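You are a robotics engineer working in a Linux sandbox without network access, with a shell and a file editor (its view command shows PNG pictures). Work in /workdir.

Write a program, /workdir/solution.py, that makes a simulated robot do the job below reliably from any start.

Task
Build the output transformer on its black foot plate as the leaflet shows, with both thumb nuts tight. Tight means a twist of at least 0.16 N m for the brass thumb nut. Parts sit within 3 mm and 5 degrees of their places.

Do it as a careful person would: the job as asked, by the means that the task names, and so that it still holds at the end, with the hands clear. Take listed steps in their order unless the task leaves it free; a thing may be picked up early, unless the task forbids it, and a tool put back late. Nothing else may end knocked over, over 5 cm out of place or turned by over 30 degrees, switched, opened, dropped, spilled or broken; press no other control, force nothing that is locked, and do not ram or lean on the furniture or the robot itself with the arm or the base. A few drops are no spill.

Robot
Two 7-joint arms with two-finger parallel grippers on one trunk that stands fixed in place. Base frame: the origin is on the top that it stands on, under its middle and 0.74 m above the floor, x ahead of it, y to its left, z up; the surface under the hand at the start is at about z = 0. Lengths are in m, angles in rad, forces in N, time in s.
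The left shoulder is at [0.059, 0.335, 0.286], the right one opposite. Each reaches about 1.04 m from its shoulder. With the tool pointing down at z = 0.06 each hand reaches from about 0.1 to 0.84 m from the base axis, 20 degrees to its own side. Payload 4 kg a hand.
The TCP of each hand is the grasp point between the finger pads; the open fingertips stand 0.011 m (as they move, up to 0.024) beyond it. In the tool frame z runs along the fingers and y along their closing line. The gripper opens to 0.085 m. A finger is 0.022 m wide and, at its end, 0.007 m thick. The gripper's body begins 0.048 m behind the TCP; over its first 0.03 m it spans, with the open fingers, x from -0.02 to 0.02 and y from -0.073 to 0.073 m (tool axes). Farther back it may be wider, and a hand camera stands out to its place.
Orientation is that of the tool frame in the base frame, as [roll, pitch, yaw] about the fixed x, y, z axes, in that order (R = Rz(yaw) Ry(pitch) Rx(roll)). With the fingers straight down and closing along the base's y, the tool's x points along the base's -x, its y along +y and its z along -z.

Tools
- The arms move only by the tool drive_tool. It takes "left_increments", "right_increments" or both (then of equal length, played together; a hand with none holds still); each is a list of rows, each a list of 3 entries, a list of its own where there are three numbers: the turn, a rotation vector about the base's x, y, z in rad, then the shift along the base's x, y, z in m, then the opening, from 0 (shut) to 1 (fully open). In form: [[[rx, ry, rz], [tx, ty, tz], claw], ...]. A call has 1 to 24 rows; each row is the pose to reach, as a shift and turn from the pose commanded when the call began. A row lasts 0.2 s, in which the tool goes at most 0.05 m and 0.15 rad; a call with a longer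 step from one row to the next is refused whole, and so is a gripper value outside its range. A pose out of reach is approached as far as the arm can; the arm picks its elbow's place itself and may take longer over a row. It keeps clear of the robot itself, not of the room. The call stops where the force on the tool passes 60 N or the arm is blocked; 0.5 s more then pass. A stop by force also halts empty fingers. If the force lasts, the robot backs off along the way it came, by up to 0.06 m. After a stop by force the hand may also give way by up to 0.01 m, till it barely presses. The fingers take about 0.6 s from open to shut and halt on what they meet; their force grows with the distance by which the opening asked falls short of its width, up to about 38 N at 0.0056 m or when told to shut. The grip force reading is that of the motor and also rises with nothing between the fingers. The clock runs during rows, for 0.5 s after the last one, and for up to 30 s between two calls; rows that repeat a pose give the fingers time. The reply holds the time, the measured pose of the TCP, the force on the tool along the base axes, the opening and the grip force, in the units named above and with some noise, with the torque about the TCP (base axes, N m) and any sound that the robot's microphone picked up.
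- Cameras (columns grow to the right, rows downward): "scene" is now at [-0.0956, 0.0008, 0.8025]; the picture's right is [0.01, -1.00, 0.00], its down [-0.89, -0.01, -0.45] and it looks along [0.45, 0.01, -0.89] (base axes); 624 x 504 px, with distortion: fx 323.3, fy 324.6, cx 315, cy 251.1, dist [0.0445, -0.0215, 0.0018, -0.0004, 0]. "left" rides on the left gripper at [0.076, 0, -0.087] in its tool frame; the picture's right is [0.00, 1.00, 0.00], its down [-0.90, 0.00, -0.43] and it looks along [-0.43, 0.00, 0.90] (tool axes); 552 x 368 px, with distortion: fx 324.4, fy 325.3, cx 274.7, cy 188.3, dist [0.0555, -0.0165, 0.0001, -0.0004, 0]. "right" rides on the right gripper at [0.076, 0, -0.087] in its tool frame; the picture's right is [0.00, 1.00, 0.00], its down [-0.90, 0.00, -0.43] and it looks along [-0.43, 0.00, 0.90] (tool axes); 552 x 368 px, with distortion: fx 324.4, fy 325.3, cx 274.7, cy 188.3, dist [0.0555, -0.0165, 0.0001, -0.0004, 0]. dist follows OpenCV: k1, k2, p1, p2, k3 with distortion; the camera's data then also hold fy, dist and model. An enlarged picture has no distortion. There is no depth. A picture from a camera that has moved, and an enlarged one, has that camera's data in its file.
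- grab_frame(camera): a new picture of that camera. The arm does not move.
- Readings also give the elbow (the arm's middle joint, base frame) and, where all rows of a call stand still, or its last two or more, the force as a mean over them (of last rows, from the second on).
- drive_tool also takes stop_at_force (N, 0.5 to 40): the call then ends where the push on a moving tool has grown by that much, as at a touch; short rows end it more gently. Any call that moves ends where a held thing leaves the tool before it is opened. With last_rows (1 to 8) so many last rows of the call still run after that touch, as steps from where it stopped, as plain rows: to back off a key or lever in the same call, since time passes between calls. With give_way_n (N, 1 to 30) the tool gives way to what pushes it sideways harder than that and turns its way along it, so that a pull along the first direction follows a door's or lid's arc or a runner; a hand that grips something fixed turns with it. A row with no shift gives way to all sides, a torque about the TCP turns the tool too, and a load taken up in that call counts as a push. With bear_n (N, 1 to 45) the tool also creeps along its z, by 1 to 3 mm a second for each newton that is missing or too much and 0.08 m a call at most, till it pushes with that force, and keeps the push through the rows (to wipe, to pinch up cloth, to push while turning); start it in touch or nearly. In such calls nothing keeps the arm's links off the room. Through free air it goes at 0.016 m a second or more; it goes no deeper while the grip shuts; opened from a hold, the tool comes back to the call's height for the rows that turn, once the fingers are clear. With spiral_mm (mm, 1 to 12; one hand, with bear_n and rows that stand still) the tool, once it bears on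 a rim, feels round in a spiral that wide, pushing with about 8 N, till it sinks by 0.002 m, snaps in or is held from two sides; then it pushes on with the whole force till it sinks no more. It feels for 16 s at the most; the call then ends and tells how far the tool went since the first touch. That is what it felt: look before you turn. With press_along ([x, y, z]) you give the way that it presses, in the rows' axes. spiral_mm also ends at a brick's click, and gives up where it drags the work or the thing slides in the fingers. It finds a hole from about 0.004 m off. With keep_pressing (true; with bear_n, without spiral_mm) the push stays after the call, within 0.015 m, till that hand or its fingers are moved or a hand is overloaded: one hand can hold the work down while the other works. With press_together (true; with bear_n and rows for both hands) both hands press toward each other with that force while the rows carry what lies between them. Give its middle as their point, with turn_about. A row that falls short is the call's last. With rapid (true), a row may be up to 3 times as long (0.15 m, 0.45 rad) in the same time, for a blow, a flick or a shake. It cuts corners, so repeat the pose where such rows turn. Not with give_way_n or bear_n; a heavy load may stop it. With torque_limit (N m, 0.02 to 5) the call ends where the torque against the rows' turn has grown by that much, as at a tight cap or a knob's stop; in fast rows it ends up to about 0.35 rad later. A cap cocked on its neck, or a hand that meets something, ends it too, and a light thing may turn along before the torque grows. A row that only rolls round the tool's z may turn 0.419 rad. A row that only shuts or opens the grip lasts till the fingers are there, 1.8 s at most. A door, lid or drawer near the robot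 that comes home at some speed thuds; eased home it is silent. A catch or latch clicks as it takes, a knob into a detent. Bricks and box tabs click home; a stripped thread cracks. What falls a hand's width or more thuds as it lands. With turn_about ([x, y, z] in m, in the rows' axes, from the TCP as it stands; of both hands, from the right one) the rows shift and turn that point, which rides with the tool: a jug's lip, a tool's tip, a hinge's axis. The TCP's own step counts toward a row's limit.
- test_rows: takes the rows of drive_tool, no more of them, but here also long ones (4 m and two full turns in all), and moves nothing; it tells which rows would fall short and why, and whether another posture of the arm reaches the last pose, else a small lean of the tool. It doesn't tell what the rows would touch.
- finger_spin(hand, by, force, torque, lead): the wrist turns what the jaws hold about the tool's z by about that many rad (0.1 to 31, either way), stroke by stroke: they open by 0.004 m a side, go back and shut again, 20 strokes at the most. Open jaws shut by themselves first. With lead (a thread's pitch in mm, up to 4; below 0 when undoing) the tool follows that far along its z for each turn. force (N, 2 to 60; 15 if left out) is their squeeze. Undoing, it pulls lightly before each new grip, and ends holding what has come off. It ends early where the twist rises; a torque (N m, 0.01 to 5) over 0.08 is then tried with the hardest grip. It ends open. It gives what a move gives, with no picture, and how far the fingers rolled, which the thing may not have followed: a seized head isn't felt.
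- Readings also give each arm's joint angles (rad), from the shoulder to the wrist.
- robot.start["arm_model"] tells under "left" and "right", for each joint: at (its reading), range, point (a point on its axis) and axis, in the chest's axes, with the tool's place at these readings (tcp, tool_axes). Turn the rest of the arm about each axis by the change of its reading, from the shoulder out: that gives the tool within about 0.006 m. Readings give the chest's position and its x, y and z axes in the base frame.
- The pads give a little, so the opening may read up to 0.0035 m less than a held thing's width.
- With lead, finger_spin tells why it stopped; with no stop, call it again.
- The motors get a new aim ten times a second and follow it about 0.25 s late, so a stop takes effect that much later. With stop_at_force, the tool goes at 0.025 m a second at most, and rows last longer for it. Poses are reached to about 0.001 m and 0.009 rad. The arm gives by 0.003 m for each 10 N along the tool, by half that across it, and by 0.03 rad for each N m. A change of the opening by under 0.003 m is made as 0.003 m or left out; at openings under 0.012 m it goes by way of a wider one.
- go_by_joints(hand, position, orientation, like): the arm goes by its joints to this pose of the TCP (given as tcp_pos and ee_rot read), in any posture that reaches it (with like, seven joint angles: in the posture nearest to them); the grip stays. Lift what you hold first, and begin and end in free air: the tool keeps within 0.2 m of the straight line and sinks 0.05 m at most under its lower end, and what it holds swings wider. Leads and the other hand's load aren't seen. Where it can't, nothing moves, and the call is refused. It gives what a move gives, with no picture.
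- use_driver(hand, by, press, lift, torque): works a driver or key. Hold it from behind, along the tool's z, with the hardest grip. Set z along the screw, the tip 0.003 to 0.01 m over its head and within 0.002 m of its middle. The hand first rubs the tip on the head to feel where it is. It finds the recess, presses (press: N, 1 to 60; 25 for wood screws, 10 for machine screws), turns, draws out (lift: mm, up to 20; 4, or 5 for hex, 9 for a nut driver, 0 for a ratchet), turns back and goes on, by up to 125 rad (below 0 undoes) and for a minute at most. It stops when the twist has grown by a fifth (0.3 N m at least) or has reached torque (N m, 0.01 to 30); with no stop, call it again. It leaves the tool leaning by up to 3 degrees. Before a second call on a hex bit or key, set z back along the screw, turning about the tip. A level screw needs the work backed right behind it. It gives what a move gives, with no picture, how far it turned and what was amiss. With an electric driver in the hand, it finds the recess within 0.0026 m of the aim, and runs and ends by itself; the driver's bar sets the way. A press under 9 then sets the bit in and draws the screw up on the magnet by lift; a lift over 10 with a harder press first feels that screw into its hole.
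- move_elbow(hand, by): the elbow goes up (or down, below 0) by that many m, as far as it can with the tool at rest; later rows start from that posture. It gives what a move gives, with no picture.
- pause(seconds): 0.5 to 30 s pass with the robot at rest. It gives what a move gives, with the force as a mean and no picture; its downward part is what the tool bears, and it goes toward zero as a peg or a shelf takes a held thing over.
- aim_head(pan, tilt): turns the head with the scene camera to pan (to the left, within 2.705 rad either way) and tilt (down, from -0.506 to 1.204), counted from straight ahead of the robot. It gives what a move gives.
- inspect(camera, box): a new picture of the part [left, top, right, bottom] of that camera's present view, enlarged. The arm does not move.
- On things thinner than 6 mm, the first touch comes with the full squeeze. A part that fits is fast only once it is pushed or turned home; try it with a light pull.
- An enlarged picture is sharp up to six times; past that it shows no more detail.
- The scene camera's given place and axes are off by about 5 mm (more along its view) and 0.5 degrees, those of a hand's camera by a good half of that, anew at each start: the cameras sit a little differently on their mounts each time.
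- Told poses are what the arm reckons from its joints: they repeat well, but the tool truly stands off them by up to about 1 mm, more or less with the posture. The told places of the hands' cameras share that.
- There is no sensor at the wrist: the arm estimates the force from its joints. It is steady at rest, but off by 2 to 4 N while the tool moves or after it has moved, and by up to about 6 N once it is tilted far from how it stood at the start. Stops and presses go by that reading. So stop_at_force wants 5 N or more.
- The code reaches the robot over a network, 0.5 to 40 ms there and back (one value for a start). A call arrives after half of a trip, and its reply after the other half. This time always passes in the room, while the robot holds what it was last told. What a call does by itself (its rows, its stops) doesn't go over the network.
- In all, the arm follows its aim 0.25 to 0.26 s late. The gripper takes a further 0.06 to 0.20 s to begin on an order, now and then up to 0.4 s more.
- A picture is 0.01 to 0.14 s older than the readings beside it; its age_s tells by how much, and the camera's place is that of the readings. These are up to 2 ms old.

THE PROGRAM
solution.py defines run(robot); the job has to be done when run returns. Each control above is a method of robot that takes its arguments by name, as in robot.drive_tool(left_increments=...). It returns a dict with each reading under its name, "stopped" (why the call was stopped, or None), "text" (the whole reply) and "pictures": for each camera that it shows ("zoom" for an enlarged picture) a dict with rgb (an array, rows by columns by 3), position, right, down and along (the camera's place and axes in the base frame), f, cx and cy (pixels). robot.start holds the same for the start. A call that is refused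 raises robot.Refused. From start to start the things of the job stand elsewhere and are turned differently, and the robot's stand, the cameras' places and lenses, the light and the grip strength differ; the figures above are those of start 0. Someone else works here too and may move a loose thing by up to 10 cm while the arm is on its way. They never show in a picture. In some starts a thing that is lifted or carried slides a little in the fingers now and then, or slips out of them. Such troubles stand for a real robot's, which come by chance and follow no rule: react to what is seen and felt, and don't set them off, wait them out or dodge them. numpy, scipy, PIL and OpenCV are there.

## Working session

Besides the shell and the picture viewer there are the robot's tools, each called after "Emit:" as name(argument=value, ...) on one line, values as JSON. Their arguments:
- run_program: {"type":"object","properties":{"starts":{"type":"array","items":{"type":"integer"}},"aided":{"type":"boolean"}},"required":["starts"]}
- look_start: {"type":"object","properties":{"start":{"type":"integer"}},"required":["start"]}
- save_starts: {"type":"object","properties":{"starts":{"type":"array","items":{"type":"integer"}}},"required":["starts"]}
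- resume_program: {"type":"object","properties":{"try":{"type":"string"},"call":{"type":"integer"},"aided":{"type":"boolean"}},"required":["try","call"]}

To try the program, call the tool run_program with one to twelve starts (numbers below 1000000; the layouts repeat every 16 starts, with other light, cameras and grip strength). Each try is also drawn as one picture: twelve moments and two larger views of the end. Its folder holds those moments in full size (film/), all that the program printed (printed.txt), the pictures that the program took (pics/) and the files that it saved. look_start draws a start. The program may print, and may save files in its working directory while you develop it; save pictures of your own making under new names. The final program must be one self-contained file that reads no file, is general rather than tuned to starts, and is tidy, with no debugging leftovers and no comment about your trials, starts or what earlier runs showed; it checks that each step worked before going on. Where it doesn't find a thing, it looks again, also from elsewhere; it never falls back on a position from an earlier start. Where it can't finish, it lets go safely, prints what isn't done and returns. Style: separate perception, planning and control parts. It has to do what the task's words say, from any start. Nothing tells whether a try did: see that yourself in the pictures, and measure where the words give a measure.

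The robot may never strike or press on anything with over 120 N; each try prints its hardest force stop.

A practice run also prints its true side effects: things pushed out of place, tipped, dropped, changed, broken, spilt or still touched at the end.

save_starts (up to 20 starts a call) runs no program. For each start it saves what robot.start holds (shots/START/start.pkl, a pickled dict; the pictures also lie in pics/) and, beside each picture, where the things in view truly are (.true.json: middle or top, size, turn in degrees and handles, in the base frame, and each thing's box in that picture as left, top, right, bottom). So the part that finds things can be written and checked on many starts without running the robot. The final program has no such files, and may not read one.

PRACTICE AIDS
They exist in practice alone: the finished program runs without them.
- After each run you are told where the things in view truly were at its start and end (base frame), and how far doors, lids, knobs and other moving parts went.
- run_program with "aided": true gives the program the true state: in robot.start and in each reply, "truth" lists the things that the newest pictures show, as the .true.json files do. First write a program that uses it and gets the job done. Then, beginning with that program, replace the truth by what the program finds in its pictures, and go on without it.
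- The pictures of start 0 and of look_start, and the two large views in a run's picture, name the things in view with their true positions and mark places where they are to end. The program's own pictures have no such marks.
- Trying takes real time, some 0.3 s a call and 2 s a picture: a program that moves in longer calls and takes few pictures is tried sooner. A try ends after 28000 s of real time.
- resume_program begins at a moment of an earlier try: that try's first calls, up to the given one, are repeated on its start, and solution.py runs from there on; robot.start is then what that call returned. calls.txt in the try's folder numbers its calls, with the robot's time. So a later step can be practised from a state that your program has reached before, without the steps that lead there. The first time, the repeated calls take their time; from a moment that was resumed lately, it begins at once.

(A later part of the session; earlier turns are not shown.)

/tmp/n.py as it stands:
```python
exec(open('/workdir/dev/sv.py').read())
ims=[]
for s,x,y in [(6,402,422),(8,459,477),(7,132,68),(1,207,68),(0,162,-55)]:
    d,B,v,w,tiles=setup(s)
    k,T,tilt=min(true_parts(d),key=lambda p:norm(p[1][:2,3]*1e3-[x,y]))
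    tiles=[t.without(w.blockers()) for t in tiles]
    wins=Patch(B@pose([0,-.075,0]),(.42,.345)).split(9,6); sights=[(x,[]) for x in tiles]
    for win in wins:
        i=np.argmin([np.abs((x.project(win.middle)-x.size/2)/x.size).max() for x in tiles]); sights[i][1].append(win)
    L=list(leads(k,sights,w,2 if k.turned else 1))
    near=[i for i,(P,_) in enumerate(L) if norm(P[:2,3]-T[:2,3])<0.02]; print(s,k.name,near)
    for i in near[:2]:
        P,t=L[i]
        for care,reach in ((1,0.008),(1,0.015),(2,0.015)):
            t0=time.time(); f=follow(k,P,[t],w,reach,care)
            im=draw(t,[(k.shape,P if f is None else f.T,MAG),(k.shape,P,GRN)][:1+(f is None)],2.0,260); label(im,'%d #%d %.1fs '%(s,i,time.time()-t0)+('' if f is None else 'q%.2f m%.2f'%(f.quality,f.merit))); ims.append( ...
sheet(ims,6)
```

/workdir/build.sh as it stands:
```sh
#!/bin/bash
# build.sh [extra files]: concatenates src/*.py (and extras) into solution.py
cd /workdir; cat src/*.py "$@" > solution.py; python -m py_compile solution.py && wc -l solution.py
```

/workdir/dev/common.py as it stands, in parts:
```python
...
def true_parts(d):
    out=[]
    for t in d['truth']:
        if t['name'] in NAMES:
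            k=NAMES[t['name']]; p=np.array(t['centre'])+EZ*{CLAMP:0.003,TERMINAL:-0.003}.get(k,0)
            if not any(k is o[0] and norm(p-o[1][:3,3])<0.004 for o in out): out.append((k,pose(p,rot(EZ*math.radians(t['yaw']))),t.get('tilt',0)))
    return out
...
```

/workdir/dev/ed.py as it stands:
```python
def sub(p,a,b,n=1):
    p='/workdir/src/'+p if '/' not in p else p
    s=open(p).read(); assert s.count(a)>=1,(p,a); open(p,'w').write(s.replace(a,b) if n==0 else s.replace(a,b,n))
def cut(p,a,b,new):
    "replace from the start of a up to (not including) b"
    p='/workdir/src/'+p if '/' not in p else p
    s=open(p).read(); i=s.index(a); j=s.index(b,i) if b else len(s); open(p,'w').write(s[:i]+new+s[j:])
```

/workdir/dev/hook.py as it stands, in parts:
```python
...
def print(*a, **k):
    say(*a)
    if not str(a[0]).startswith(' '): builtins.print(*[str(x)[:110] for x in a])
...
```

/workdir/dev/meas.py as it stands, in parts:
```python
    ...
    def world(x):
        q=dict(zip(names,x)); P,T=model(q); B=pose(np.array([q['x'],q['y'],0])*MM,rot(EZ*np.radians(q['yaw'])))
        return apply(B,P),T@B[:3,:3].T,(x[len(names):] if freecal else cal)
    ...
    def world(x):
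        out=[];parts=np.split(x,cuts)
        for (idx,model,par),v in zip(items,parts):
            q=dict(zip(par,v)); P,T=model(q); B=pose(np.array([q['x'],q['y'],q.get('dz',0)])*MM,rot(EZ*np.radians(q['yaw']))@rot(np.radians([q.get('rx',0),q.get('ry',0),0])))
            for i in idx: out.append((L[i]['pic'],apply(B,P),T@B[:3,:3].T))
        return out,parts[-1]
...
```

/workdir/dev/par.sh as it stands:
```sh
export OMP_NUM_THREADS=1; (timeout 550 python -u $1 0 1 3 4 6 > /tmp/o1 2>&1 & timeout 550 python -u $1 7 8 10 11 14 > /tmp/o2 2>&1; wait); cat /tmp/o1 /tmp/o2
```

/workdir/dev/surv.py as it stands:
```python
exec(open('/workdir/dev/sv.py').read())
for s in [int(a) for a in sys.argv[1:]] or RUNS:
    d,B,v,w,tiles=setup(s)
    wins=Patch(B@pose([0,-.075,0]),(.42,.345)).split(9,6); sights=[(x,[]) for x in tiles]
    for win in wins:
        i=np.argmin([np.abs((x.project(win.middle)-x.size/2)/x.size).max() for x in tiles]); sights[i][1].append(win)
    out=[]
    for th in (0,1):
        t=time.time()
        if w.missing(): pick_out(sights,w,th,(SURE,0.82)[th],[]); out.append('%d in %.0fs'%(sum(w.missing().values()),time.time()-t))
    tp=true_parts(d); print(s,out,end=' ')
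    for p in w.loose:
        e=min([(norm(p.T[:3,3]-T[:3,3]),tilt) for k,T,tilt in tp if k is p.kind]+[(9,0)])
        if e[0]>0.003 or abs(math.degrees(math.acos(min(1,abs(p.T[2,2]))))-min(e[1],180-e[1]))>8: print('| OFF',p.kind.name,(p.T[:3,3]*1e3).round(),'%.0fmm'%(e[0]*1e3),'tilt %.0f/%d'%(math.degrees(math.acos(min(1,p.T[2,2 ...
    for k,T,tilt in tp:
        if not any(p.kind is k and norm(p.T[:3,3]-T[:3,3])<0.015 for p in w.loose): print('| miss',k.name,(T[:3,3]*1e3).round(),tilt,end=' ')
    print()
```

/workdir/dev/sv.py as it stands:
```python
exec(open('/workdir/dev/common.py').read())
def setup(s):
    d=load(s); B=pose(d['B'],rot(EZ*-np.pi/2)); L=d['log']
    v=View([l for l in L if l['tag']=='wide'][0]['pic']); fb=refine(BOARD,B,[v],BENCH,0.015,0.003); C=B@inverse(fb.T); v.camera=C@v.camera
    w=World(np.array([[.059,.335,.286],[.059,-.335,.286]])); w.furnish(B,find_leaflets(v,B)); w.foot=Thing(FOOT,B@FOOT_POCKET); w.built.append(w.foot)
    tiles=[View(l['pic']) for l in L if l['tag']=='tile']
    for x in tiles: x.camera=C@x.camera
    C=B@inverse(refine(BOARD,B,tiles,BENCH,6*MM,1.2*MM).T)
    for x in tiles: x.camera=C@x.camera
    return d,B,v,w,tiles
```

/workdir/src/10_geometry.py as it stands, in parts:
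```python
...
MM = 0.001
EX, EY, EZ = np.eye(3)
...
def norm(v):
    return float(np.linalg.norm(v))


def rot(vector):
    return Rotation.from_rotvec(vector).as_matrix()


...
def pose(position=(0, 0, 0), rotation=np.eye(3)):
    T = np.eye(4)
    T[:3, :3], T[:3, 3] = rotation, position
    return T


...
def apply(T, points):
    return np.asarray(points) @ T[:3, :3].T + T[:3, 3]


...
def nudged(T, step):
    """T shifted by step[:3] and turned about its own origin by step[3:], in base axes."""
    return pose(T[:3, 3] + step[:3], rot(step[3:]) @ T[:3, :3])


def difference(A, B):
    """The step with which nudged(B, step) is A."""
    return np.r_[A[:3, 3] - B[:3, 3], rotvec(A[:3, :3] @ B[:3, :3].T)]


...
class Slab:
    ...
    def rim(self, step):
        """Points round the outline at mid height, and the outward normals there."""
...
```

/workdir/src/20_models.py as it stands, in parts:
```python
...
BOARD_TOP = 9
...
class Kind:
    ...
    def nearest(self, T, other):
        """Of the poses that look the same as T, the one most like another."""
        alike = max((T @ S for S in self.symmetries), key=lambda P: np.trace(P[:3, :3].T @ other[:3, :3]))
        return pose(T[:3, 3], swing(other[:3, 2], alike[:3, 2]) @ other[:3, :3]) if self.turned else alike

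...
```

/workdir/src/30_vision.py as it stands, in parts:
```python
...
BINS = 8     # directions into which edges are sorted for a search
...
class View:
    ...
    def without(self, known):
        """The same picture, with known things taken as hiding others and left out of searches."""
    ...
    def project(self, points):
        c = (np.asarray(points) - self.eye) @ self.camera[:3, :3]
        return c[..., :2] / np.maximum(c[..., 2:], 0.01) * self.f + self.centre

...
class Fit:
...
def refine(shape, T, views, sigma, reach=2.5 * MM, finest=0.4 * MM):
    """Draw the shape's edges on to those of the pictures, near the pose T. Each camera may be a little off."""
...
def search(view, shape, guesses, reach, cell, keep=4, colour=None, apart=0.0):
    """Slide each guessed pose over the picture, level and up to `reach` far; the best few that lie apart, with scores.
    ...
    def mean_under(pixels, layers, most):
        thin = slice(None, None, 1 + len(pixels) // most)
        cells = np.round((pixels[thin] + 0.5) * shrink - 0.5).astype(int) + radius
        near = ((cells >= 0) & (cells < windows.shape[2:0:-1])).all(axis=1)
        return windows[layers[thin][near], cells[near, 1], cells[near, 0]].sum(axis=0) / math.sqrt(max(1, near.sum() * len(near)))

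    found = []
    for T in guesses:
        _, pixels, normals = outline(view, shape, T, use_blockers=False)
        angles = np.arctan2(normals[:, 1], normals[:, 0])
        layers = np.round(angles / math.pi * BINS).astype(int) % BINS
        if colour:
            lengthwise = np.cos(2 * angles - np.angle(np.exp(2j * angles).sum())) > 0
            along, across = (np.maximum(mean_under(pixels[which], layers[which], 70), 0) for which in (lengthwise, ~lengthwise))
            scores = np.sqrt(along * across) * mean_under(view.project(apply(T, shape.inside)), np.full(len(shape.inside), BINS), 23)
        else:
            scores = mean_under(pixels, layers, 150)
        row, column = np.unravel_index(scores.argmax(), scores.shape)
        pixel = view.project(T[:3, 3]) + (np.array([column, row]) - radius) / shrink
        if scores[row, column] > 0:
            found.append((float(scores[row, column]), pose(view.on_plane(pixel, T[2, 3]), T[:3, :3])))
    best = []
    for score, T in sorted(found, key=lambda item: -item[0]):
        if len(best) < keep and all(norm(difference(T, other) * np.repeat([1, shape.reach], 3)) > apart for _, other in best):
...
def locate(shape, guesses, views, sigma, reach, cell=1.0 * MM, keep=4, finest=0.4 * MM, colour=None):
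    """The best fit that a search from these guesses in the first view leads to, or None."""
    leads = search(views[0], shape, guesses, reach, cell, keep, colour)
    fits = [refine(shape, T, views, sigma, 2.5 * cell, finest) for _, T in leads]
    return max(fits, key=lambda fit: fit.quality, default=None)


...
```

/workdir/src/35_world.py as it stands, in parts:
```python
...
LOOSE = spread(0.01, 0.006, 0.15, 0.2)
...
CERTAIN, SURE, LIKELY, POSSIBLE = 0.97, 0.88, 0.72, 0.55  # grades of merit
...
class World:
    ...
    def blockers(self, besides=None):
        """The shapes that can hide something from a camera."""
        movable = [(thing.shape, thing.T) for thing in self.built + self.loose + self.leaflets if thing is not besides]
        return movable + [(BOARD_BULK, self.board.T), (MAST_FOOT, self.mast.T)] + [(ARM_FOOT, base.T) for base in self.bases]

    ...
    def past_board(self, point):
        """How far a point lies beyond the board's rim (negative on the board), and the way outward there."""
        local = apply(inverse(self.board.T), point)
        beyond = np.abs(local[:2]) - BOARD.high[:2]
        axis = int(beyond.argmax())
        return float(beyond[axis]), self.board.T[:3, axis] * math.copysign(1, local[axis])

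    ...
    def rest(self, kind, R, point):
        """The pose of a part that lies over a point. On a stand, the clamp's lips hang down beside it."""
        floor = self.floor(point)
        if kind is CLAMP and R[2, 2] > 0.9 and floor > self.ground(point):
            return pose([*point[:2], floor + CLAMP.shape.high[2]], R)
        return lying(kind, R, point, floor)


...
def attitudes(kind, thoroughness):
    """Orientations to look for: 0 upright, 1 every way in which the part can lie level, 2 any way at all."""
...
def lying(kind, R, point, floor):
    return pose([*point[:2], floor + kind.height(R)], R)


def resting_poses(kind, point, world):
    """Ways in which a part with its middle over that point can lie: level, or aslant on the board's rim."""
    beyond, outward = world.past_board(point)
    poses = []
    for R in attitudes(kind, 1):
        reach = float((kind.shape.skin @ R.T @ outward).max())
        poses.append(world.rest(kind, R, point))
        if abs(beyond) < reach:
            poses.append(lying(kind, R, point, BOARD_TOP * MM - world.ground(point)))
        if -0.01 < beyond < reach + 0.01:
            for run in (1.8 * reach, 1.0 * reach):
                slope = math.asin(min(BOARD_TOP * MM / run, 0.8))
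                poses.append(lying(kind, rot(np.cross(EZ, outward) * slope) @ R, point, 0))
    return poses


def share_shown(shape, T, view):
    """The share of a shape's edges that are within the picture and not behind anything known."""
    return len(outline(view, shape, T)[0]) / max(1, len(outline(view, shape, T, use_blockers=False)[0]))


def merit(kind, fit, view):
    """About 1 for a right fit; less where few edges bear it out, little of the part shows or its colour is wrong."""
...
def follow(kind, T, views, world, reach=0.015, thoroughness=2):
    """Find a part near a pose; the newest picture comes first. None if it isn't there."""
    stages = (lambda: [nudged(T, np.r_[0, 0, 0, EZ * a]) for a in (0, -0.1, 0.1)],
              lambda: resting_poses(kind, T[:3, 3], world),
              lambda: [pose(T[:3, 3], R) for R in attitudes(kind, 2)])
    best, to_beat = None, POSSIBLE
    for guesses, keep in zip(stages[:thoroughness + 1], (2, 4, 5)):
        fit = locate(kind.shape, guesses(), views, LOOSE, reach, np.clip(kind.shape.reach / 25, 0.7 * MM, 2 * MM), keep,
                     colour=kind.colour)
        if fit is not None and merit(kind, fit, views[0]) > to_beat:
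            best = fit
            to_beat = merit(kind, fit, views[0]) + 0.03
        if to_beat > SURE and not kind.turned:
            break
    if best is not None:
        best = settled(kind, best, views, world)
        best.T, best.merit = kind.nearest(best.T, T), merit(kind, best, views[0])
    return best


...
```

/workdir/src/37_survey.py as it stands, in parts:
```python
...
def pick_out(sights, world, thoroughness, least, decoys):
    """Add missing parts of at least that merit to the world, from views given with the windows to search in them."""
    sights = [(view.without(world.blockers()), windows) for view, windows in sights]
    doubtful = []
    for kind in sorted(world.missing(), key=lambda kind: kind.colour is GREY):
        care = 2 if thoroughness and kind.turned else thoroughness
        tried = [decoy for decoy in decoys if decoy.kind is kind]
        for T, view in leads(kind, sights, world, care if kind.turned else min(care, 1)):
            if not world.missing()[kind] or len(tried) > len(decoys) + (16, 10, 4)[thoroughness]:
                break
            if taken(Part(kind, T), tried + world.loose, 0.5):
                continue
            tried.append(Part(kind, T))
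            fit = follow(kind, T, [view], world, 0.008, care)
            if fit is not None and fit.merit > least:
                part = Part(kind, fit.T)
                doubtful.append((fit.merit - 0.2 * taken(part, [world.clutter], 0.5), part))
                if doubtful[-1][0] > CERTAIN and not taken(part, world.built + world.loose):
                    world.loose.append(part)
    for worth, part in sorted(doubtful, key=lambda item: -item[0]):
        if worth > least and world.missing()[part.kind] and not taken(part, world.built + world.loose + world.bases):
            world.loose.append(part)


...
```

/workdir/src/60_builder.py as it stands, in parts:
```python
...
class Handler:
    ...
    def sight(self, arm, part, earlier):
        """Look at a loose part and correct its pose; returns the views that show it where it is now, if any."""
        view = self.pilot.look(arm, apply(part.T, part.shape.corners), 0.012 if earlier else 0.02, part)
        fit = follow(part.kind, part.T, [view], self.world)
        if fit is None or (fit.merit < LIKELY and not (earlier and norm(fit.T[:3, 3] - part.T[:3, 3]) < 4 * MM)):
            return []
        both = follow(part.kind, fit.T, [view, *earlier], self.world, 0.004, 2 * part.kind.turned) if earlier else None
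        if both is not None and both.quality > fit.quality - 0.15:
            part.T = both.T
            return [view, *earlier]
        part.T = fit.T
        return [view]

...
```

View /tmp/a.png

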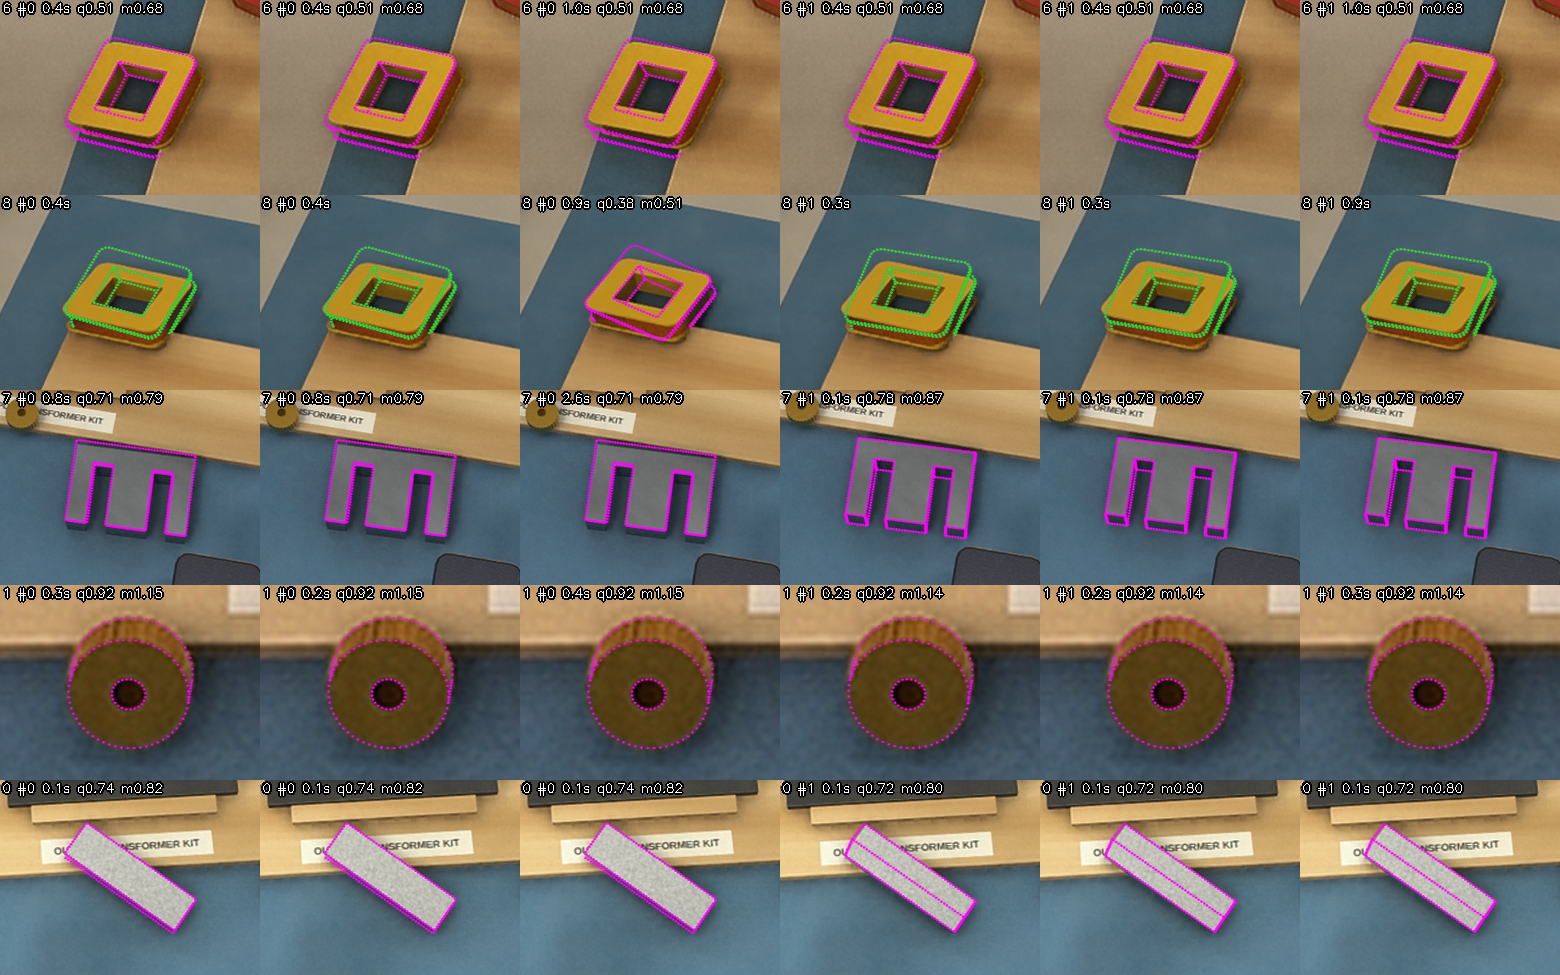

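```bash
cd /workdir && python - <<'E'
exec(open('/workdir/dev/ed.py').read())
p='30_vision.py'
sub(p,"            scores = np.sqrt(along * across) * mean_under(view.project(apply(T, shape.inside)), np.full(len(shape.inside), BINS), 23)\n",
"""            filled = mean_under(view.project(apply(T, shape.inside)), np.full(len(shape.inside), BINS), 23)
            scores = np.sqrt(along * across) * np.minimum(filled / 0.65, 1)
""")
sub(p,"search(views[0], shape, guesses, reach, cell, keep, colour)","search(views[0], shape, guesses, reach, cell, keep, colour, 2.5 * cell)")
p='35_world.py'
sub(p,"zip(stages[:thoroughness + 1], (2, 4, 5))","zip(stages[:3 if kind.turned else thoroughness + 1], (2, 6, 6))")
sub(p,"if to_beat > SURE and not kind.turned","if to_beat > CERTAIN and not kind.turned")
p='37_survey.py'
sub(p,"        care = 2 if thoroughness and kind.turned else thoroughness\n","")
sub(p,"care if kind.turned else min(care, 1))","thoroughness if kind.turned else min(thoroughness, 1))")
sub(p,"0.008, care)","0.012, thoroughness)")
sub('60_builder.py',"0.004, 2 * part.kind.turned)","0.004, 0)")
E
python /tmp/n.py
```

```text
6 yellow coil [0, 1, 2, 3, 4, 5, 6, 7, 8, 9, 10, 11]
8 yellow coil [0, 1, 3, 4, 6, 7, 9, 12, 13, 17, 19, 20]
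7 core [0, 2, 3, 4, 5, 6, 7, 18]
1 thumb nut [0, 1, 2, 28, 29, 31]
0 core bar [0, 1, 3]
```

View /tmp/a.png

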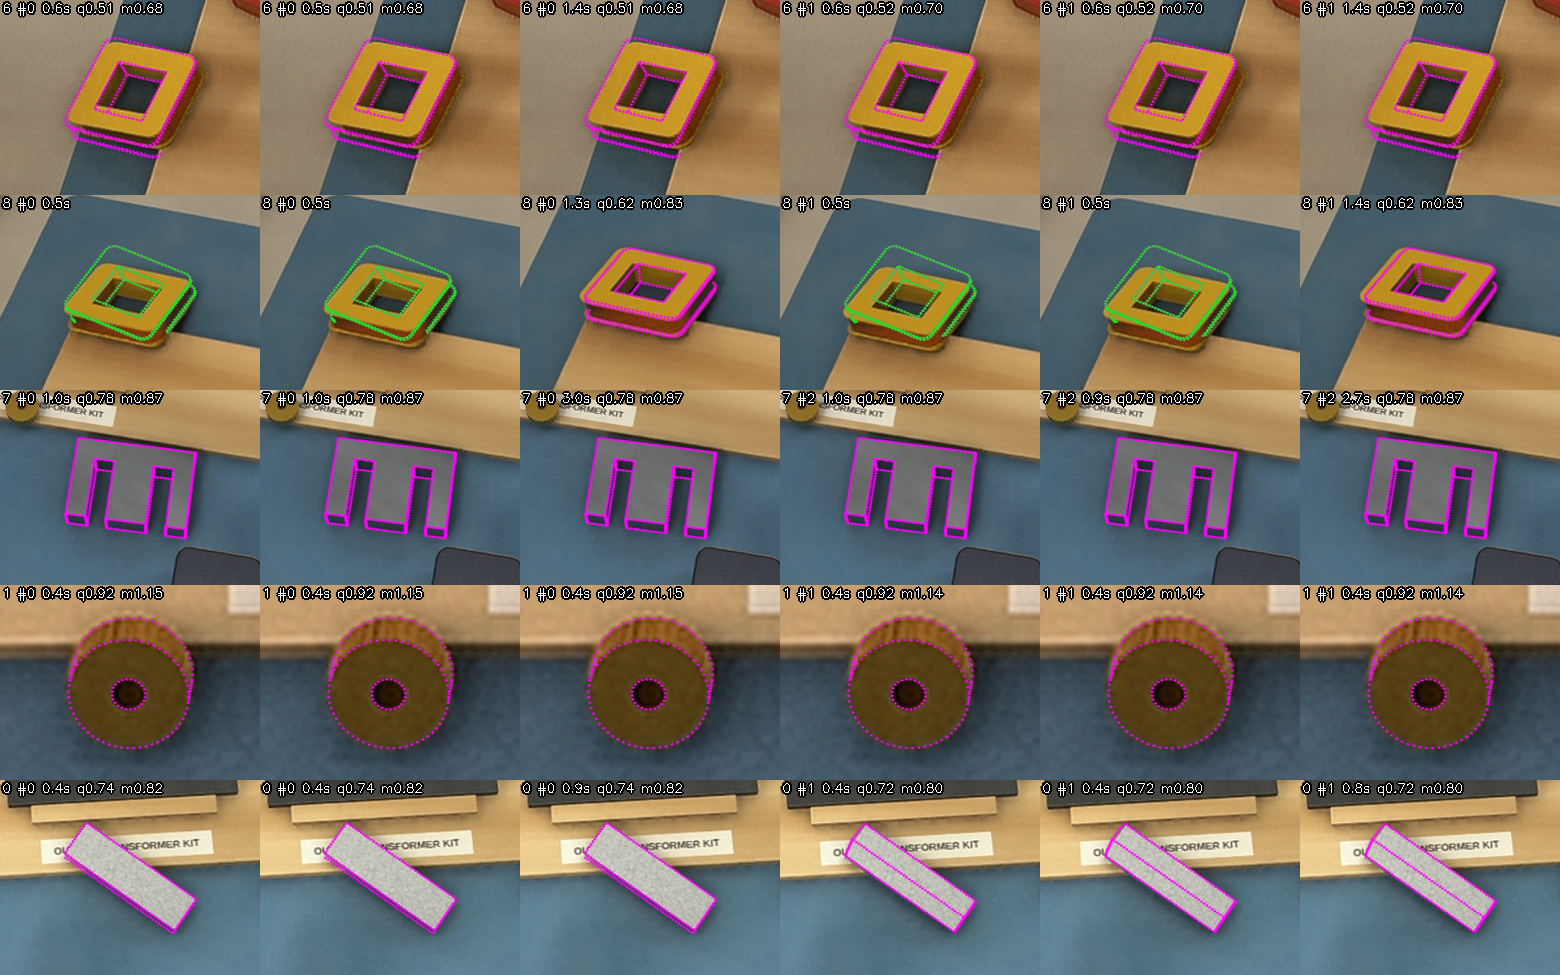

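```bash
cd /workdir && cat > /tmp/m.py <<'E'
exec(open('/workdir/dev/sv.py').read())
for s,x,y in [(6,402,422),(8,459,477)]:
    d,B,v,w,tiles=setup(s)
    k,T,tilt=min(true_parts(d),key=lambda p:norm(p[1][:2,3]*1e3-[x,y]))
    tiles=[t.without(w.blockers()) for t in tiles]
    t=min(tiles,key=lambda t:np.abs((t.project(T[:3,3])-t.size/2)/t.size).max())
    be,out=w.past_board(T[:3,3]); P=pose(T[:3,3],rot(np.cross(EZ,out)*math.radians(tilt))@T[:3,:3])
    f=refine(k.shape,P,[t],LOOSE,3*MM); print(s,be,out,f.quality,difference(f.T,P)*1e3,search(t,k.shape,[f.T],0.01,0.00145,1,k.colour)[0][0])
    G=resting_poses(k,T[:3,3],w); print(len(G), min(norm(difference(k.nearest(g,f.T),f.T)[3:]) for g in G))
    for sc,Q in search(t,k.shape,G,0.012,0.00145,6,k.colour,0.0036):
        g=refine(k.shape,Q,[t],LOOSE,3.6*MM); print('  %.2f'%sc,difference(k.nearest(Q,f.T),f.T)*1e3,'%.2f'%g.quality)
E
python /tmp/m.py
```

```text
6 0.01699999999999996 [-0.  1. -0.] 0.8217522658610272 [ 1.8   1.61 -1.25  3.22 -4.78  0.17] 0.3736453950405121
291 0.03422175672083359
  0.44 [    2.71     2.48    -4.25   152.27  -143.89 -1559.47] 0.58
  0.44 [   -3.4     -2.05     4.75   152.27  -143.89 -1559.47] 0.56
  0.43 [    4.33     2.93    -4.25   158.29  -132.11 -1436.78] 0.58
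  0.43 [  2.38   5.26  -4.25 188.38  14.12  98.97] 0.53
  0.42 [ -3.24  -3.42   4.75 188.38  14.12  98.97] 0.58
  0.42 [   -0.03    -2.54     4.75   158.29  -132.11 -1436.78] 0.50
8 0.009000000000000064 [1. 0. 0.] 0.7689969604863222 [ 0.88  0.81  0.25  2.48 -1.59  3.18] 0.33416101336479187
307 0.09549819456214888
  0.35 [   9.08    4.45   -6.75  -27.18 -276.73 -183.59] 0.33
  0.35 [   2.84   -0.95    2.25  -27.18 -276.73 -183.59] 0.36
  0.34 [   9.4     3.03   -6.75  -44.27 -275.23 -305.94] 0.35
  0.33 [   3.16   -2.35    2.25  -44.27 -275.23 -305.94] 0.37
  0.33 [   2.84   -0.95    2.25  -10.09 -277.53  -61.24] 0.37
  0.32 [   9.4     3.03   -6.75  -10.09 -277.53  -61.24] 0.34
```

```bash
cd /workdir && python - <<'E'
exec(open('/workdir/dev/ed.py').read())
p='35_world.py'
cut(p,"def resting_poses(","\n\ndef share_shown",'''def level_poses(kind, point, world):
    return [world.rest(kind, R, point) for R in attitudes(kind, 1)]


def slanting_poses(kind, point, world):
    """Ways in which a part with its middle over that point can lie with one side up on the board's rim."""
    beyond, outward = world.past_board(point)
    poses = []
    for R in attitudes(kind, 1):
        reach = float((kind.shape.skin @ R.T @ outward).max())
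        if -0.012 < beyond < reach + 0.012:
            for run in (1.8 * reach, 1.1 * reach):
                slope = math.asin(min(BOARD_TOP * MM / run, 0.8))
                poses.append(lying(kind, rot(np.cross(EZ, outward) * slope) @ R, point, 0))
    return poses
''')
cut(p,"    stages = (lambda","        if to_beat > CERTAIN",'''    point, cell = T[:3, 3], np.clip(kind.shape.reach / 25, 0.7 * MM, 1.5 * MM)
    stages = [lambda: [nudged(T, np.r_[0, 0, 0, EZ * a]) for a in (0, -0.1, 0.1)],
              lambda: level_poses(kind, point, world),
              lambda: slanting_poses(kind, point, world),
              lambda: [pose(point, R) for R in attitudes(kind, 2)]]
    best, to_beat = None, POSSIBLE
    for stage in stages[:4 if kind.turned else (1, 3, 4)[thoroughness]]:
        guesses = stage()
        fit = locate(kind.shape, guesses, views, LOOSE, reach, cell, 7, colour=kind.colour) if guesses else None
        worth = merit(kind, fit, views[0]) if fit else 0.0
        if worth > to_beat:
            best, to_beat = fit, worth + 0.03
''')
E
bash dev/par.sh dev/surv.py
```

```text
0 ['2 in 21s', '0 in 11s'] | OFF core bar [167. -56.   1.] 14mm tilt 162/12 
1 ['0 in 19s'] 
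3 ['1 in 19s', '0 in 12s'] 
4 ['1 in 25s', '1 in 10s'] | miss red coil [150. 484.   6.] 0 
6 ['2 in 19s', '0 in 28s'] 
7 ['1 in 22s', '0 in 24s'] 
8 ['3 in 26s', '2 in 24s'] | miss core bar [463. 329.  11.] 23 | miss red coil [175. 519.  12.] 10 
10 ['0 in 26s'] | OFF thumb nut [ 98. -32.   8.] 2mm tilt 16/0 
11 ['0 in 16s'] | OFF spacer [234. -16.   7.] 11mm tilt 19/0 
14 ['0 in 20s'] 
```

```bash
cd /workdir && ./build.sh dev/hook.py
```

```text
2201 solution.py
```

Emit:
run_program(starts=[2,0,7])

```text
start 2: the program ran to its end; ended at 1443 s after 1225 calls; force stops 0; side effects: none; picture: runs/018_start2/film.png
truly, at the start (base frame, m): three-legged core middle [0.353, 0.342, 0.033], turned -46.0 degrees; insulating washer middle [0.275, -0.267, 0.024], turned -90.0 degrees; red coil middle [0.41, 0.205, 0.015], turned 94.0 degrees; insulating washer middle [0.36, -0.267, 0.024], turned -90.0 degrees; yellow coil middle [0.441, 0.336, 0.01], turned 69.0 degrees; insulating washer middle [0.445, -0.267, 0.024], turned -90.0 degrees; red coil middle [0.324, 0.17, 0.015], turned -12.0 degrees; core bar middle [0.21, 0.118, 0.014], turned -1.0 degrees; steel clamp middle [0.435, 0.085, 0.022], turned -90.0 degrees; ceramic spacer middle [0.237, 0.039, 0.017], turned 67.0 degrees; ceramic spacer middle [0.245, -0.119, 0.017], turned -36.0 degrees; brown terminal board middle [0.435, -0.095, 0.028], turned -90.0 degrees; brass thumb nut middle [0.488, 0.103, 0.016], turned -44.0 degrees; brass thumb nut middle [0.327, -0.164, 0.016], turned -105.0 degrees; black foot plate middle [0.3, -0.005, 0.063], turned -90.0 degrees; transformer kit board middle [0.36, -0.005, 0.012], turned -90.0 degrees
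truly, at the end (base frame, m): three-legged core middle [0.3, -0.005, 0.043], turned -90.0 degrees; red coil middle [0.3, -0.005, 0.064], turned 90.0 degrees; insulating washer middle [0.3, -0.004, 0.043], turned -90.0 degrees; yellow coil middle [0.3, -0.005, 0.05], turned 89.0 degrees; insulating washer middle [0.3, -0.005, 0.057], turned -90.0 degrees; red coil middle [0.299, -0.005, 0.037], turned -90.0 degrees; steel clamp middle [0.299, -0.005, 0.084], turned -90.0 degrees; brown terminal board middle [0.3, -0.005, 0.11], turned -90.0 degrees; brass thumb nut middle [0.3, -0.063, 0.122], turned 6.0 degrees; brass thumb nut middle [0.3, 0.053, 0.119], turned 90.0 degrees
Setback: a thumb nut doesn't run down
Setback: a thumb nut doesn't run down
Setback: a thumb nut doesn't run down
Setback: a thumb nut doesn't run down
Setback: a thumb nut doesn't run down
Setback: a thumb nut doesn't run down
Setback: a thumb nut doesn't run down
Setback: a thumb nut doesn't run down
Setback: a thumb nut doesn't run down
Setback: a thumb nut doesn't run down
Setback: a thumb nut doesn't run down
Setback: a thumb nut doesn't run down
Not finished, as too many attempts have failed: the thumb nuts aren't known to be tight.
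sim 1443 s, real 825 s

start 0: the program ran to its end; ended at 853 s after 634 calls; force stops 0; side effects: none; picture: runs/018_start0/film.png
truly, at the start (base frame, m): three-legged core middle [0.301, 0.184, 0.037], turned 155.0 degrees; insulating washer middle [0.225, -0.317, 0.024], turned -90.0 degrees; red coil middle [0.531, 0.235, 0.006], turned -120.0 degrees; insulating washer middle [0.31, -0.317, 0.024], turned -90.0 degrees; yellow coil middle [0.054, 0.202, 0.006], turned 60.0 degrees; insulating washer middle [0.395, -0.317, 0.024], turned -90.0 degrees; red coil middle [0.317, 0.263, 0.013], turned 103.0 degrees; core bar middle [0.162, -0.055, 0.014], turned 52.0 degrees; steel clamp middle [0.385, 0.035, 0.022], turned -90.0 degrees; ceramic spacer middle [0.336, 0.036, 0.017], turned -176.0 degrees; ceramic spacer middle [0.263, 0.045, 0.017], turned 64.0 degrees; brown terminal board middle [0.385, -0.145, 0.028], turned -90.0 degrees; brass thumb nut middle [0.154, -0.154, 0.007], turned 141.0 degrees; brass thumb nut middle [0.337, -0.173, 0.016], turned -123.0 degrees; transformer leaflet middle [0.581, -0.075, 0.133], turned -92.0 degrees; bulged capacitor middle [0.2, 0.36, 0.035], turned -90.0 degrees
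truly, at the end (base frame, m): three-legged core middle [0.25, -0.055, 0.043], turned 90.0 degrees; insulating washer middle [0.251, -0.056, 0.03], turned -90.0 degrees; red coil middle [0.25, -0.056, 0.037], turned -90.0 degrees; insulating washer middle [0.25, -0.055, 0.043], turned -90.0 degrees; yellow coil middle [0.25, -0.056, 0.05], turned 90.0 degrees; insulating washer middle [0.25, -0.055, 0.057], turned -91.0 degrees; red coil middle [0.25, -0.056, 0.064], turned 89.0 degrees; steel clamp middle [0.251, -0.055, 0.084], turned -90.0 degrees; ceramic spacer middle [0.25, -0.112, 0.097], turned 149.0 degrees; brown terminal board middle [0.25, -0.055, 0.11], turned -90.0 degrees; brass thumb nut middle [0.154, -0.154, 0.007], turned 141.0 degrees; brass thumb nut middle [0.337, -0.173, 0.016], turned -123.0 degrees
Setback: the left arm stopped short: stopped in row 4 (left hand): the held thing left the tool; the commanded
Setback: the red coil isn't where it was seen
Setback: the terminal board doesn't sit right
Setback: there is no way to grip the terminal board
Setback: there is no way to grip the terminal board
Setback: there is no way to grip the terminal board
Setback: there is no way to grip the terminal board
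Setback: there is no way to grip the terminal board
Setback: there is no way to grip the terminal board
Setback: there is no way to grip the terminal board
Setback: there is no way to grip the terminal board
Setback: there is no way to grip the terminal board
Setback: there is no way to grip the terminal board
Setback: there is no way to grip the terminal board
Not finished, as too many attempts have failed: not built in: terminal board, thumb nut, thumb nut; the thumb 
sim 853 s, real 684 s

start 7: the program ran to its end; ended at 74 s after 43 calls; force stops 0; side effects: none; picture: runs/018_start7/film.png
truly, at the start (base frame, m): three-legged core middle [0.132, 0.068, 0.012], turned 92.0 degrees; insulating washer middle [0.225, -0.117, 0.024], turned -90.0 degrees; red coil middle [0.155, 0.235, 0.011], turned 91.0 degrees; insulating washer middle [0.31, -0.117, 0.024], turned -90.0 degrees; yellow coil middle [0.26, 0.395, 0.015], turned 26.0 degrees; insulating washer middle [0.395, -0.117, 0.024], turned -90.0 degrees; red coil middle [0.321, 0.499, 0.006], turned -50.0 degrees; core bar middle [0.441, 0.407, 0.016], turned 136.0 degrees; steel clamp middle [0.385, 0.235, 0.022], turned -90.0 degrees; ceramic spacer middle [0.215, 0.242, 0.017], turned 164.0 degrees; ceramic spacer middle [0.423, -0.2, 0.008], turned -122.0 degrees; brown terminal board middle [0.385, 0.055, 0.028], turned -90.0 degrees; brass thumb nut middle [0.176, 0.156, 0.016], turned 18.0 degrees; brass thumb nut middle [0.436, -0.025, 0.016], turned 22.0 degrees; transformer kit board middle [0.31, 0.145, 0.012], turned -90.0 degrees; transformer leaflet middle [0.596, 0.158, 0.133], turned -89.0 degrees
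truly, at the end (base frame, m): three-legged core middle [0.132, 0.068, 0.012], turned 92.0 degrees; insulating washer middle [0.225, -0.117, 0.024], turned -90.0 degrees; red coil middle [0.155, 0.235, 0.011], turned 91.0 degrees; insulating washer middle [0.31, -0.117, 0.024], turned -90.0 degrees; yellow coil middle [0.26, 0.395, 0.015], turned 26.0 degrees; insulating washer middle [0.395, -0.117, 0.024], turned -90.0 degrees; red coil middle [0.321, 0.499, 0.006], turned -50.0 degrees; core bar middle [0.441, 0.407, 0.016], turned 136.0 degrees; steel clamp middle [0.385, 0.235, 0.022], turned -90.0 degrees; ceramic spacer middle [0.215, 0.242, 0.017], turned 164.0 degrees; ceramic spacer middle [0.423, -0.2, 0.008], turned -122.0 degrees; brown terminal board middle [0.385, 0.055, 0.028], turned -90.0 degrees; brass thumb nut middle [0.176, 0.156, 0.016], turned 18.0 degrees; brass thumb nut middle [0.436, -0.025, 0.016], turned 22.0 degrees
ValueError: matmul: Input operand 1 has a mismatch in its core dimension 0, with gufunc signature (n?,k),(k,m?
sim 73 s, real 94 s
```

```bash
cd /workdir && wc -l src/*.py && ls runs | tail -8
```

```text
   256 src/10_geometry.py
   165 src/20_models.py
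   314 src/30_vision.py
   214 src/35_world.py
   109 src/37_survey.py
    66 src/40_kinematics.py
   228 src/45_planner.py
   121 src/50_arm.py
   202 src/55_pilot.py
   411 src/60_builder.py
  2086 total
013_start2
014_start2
015_start2
016_start2
017_start2
018_start0
018_start2
018_start7
```

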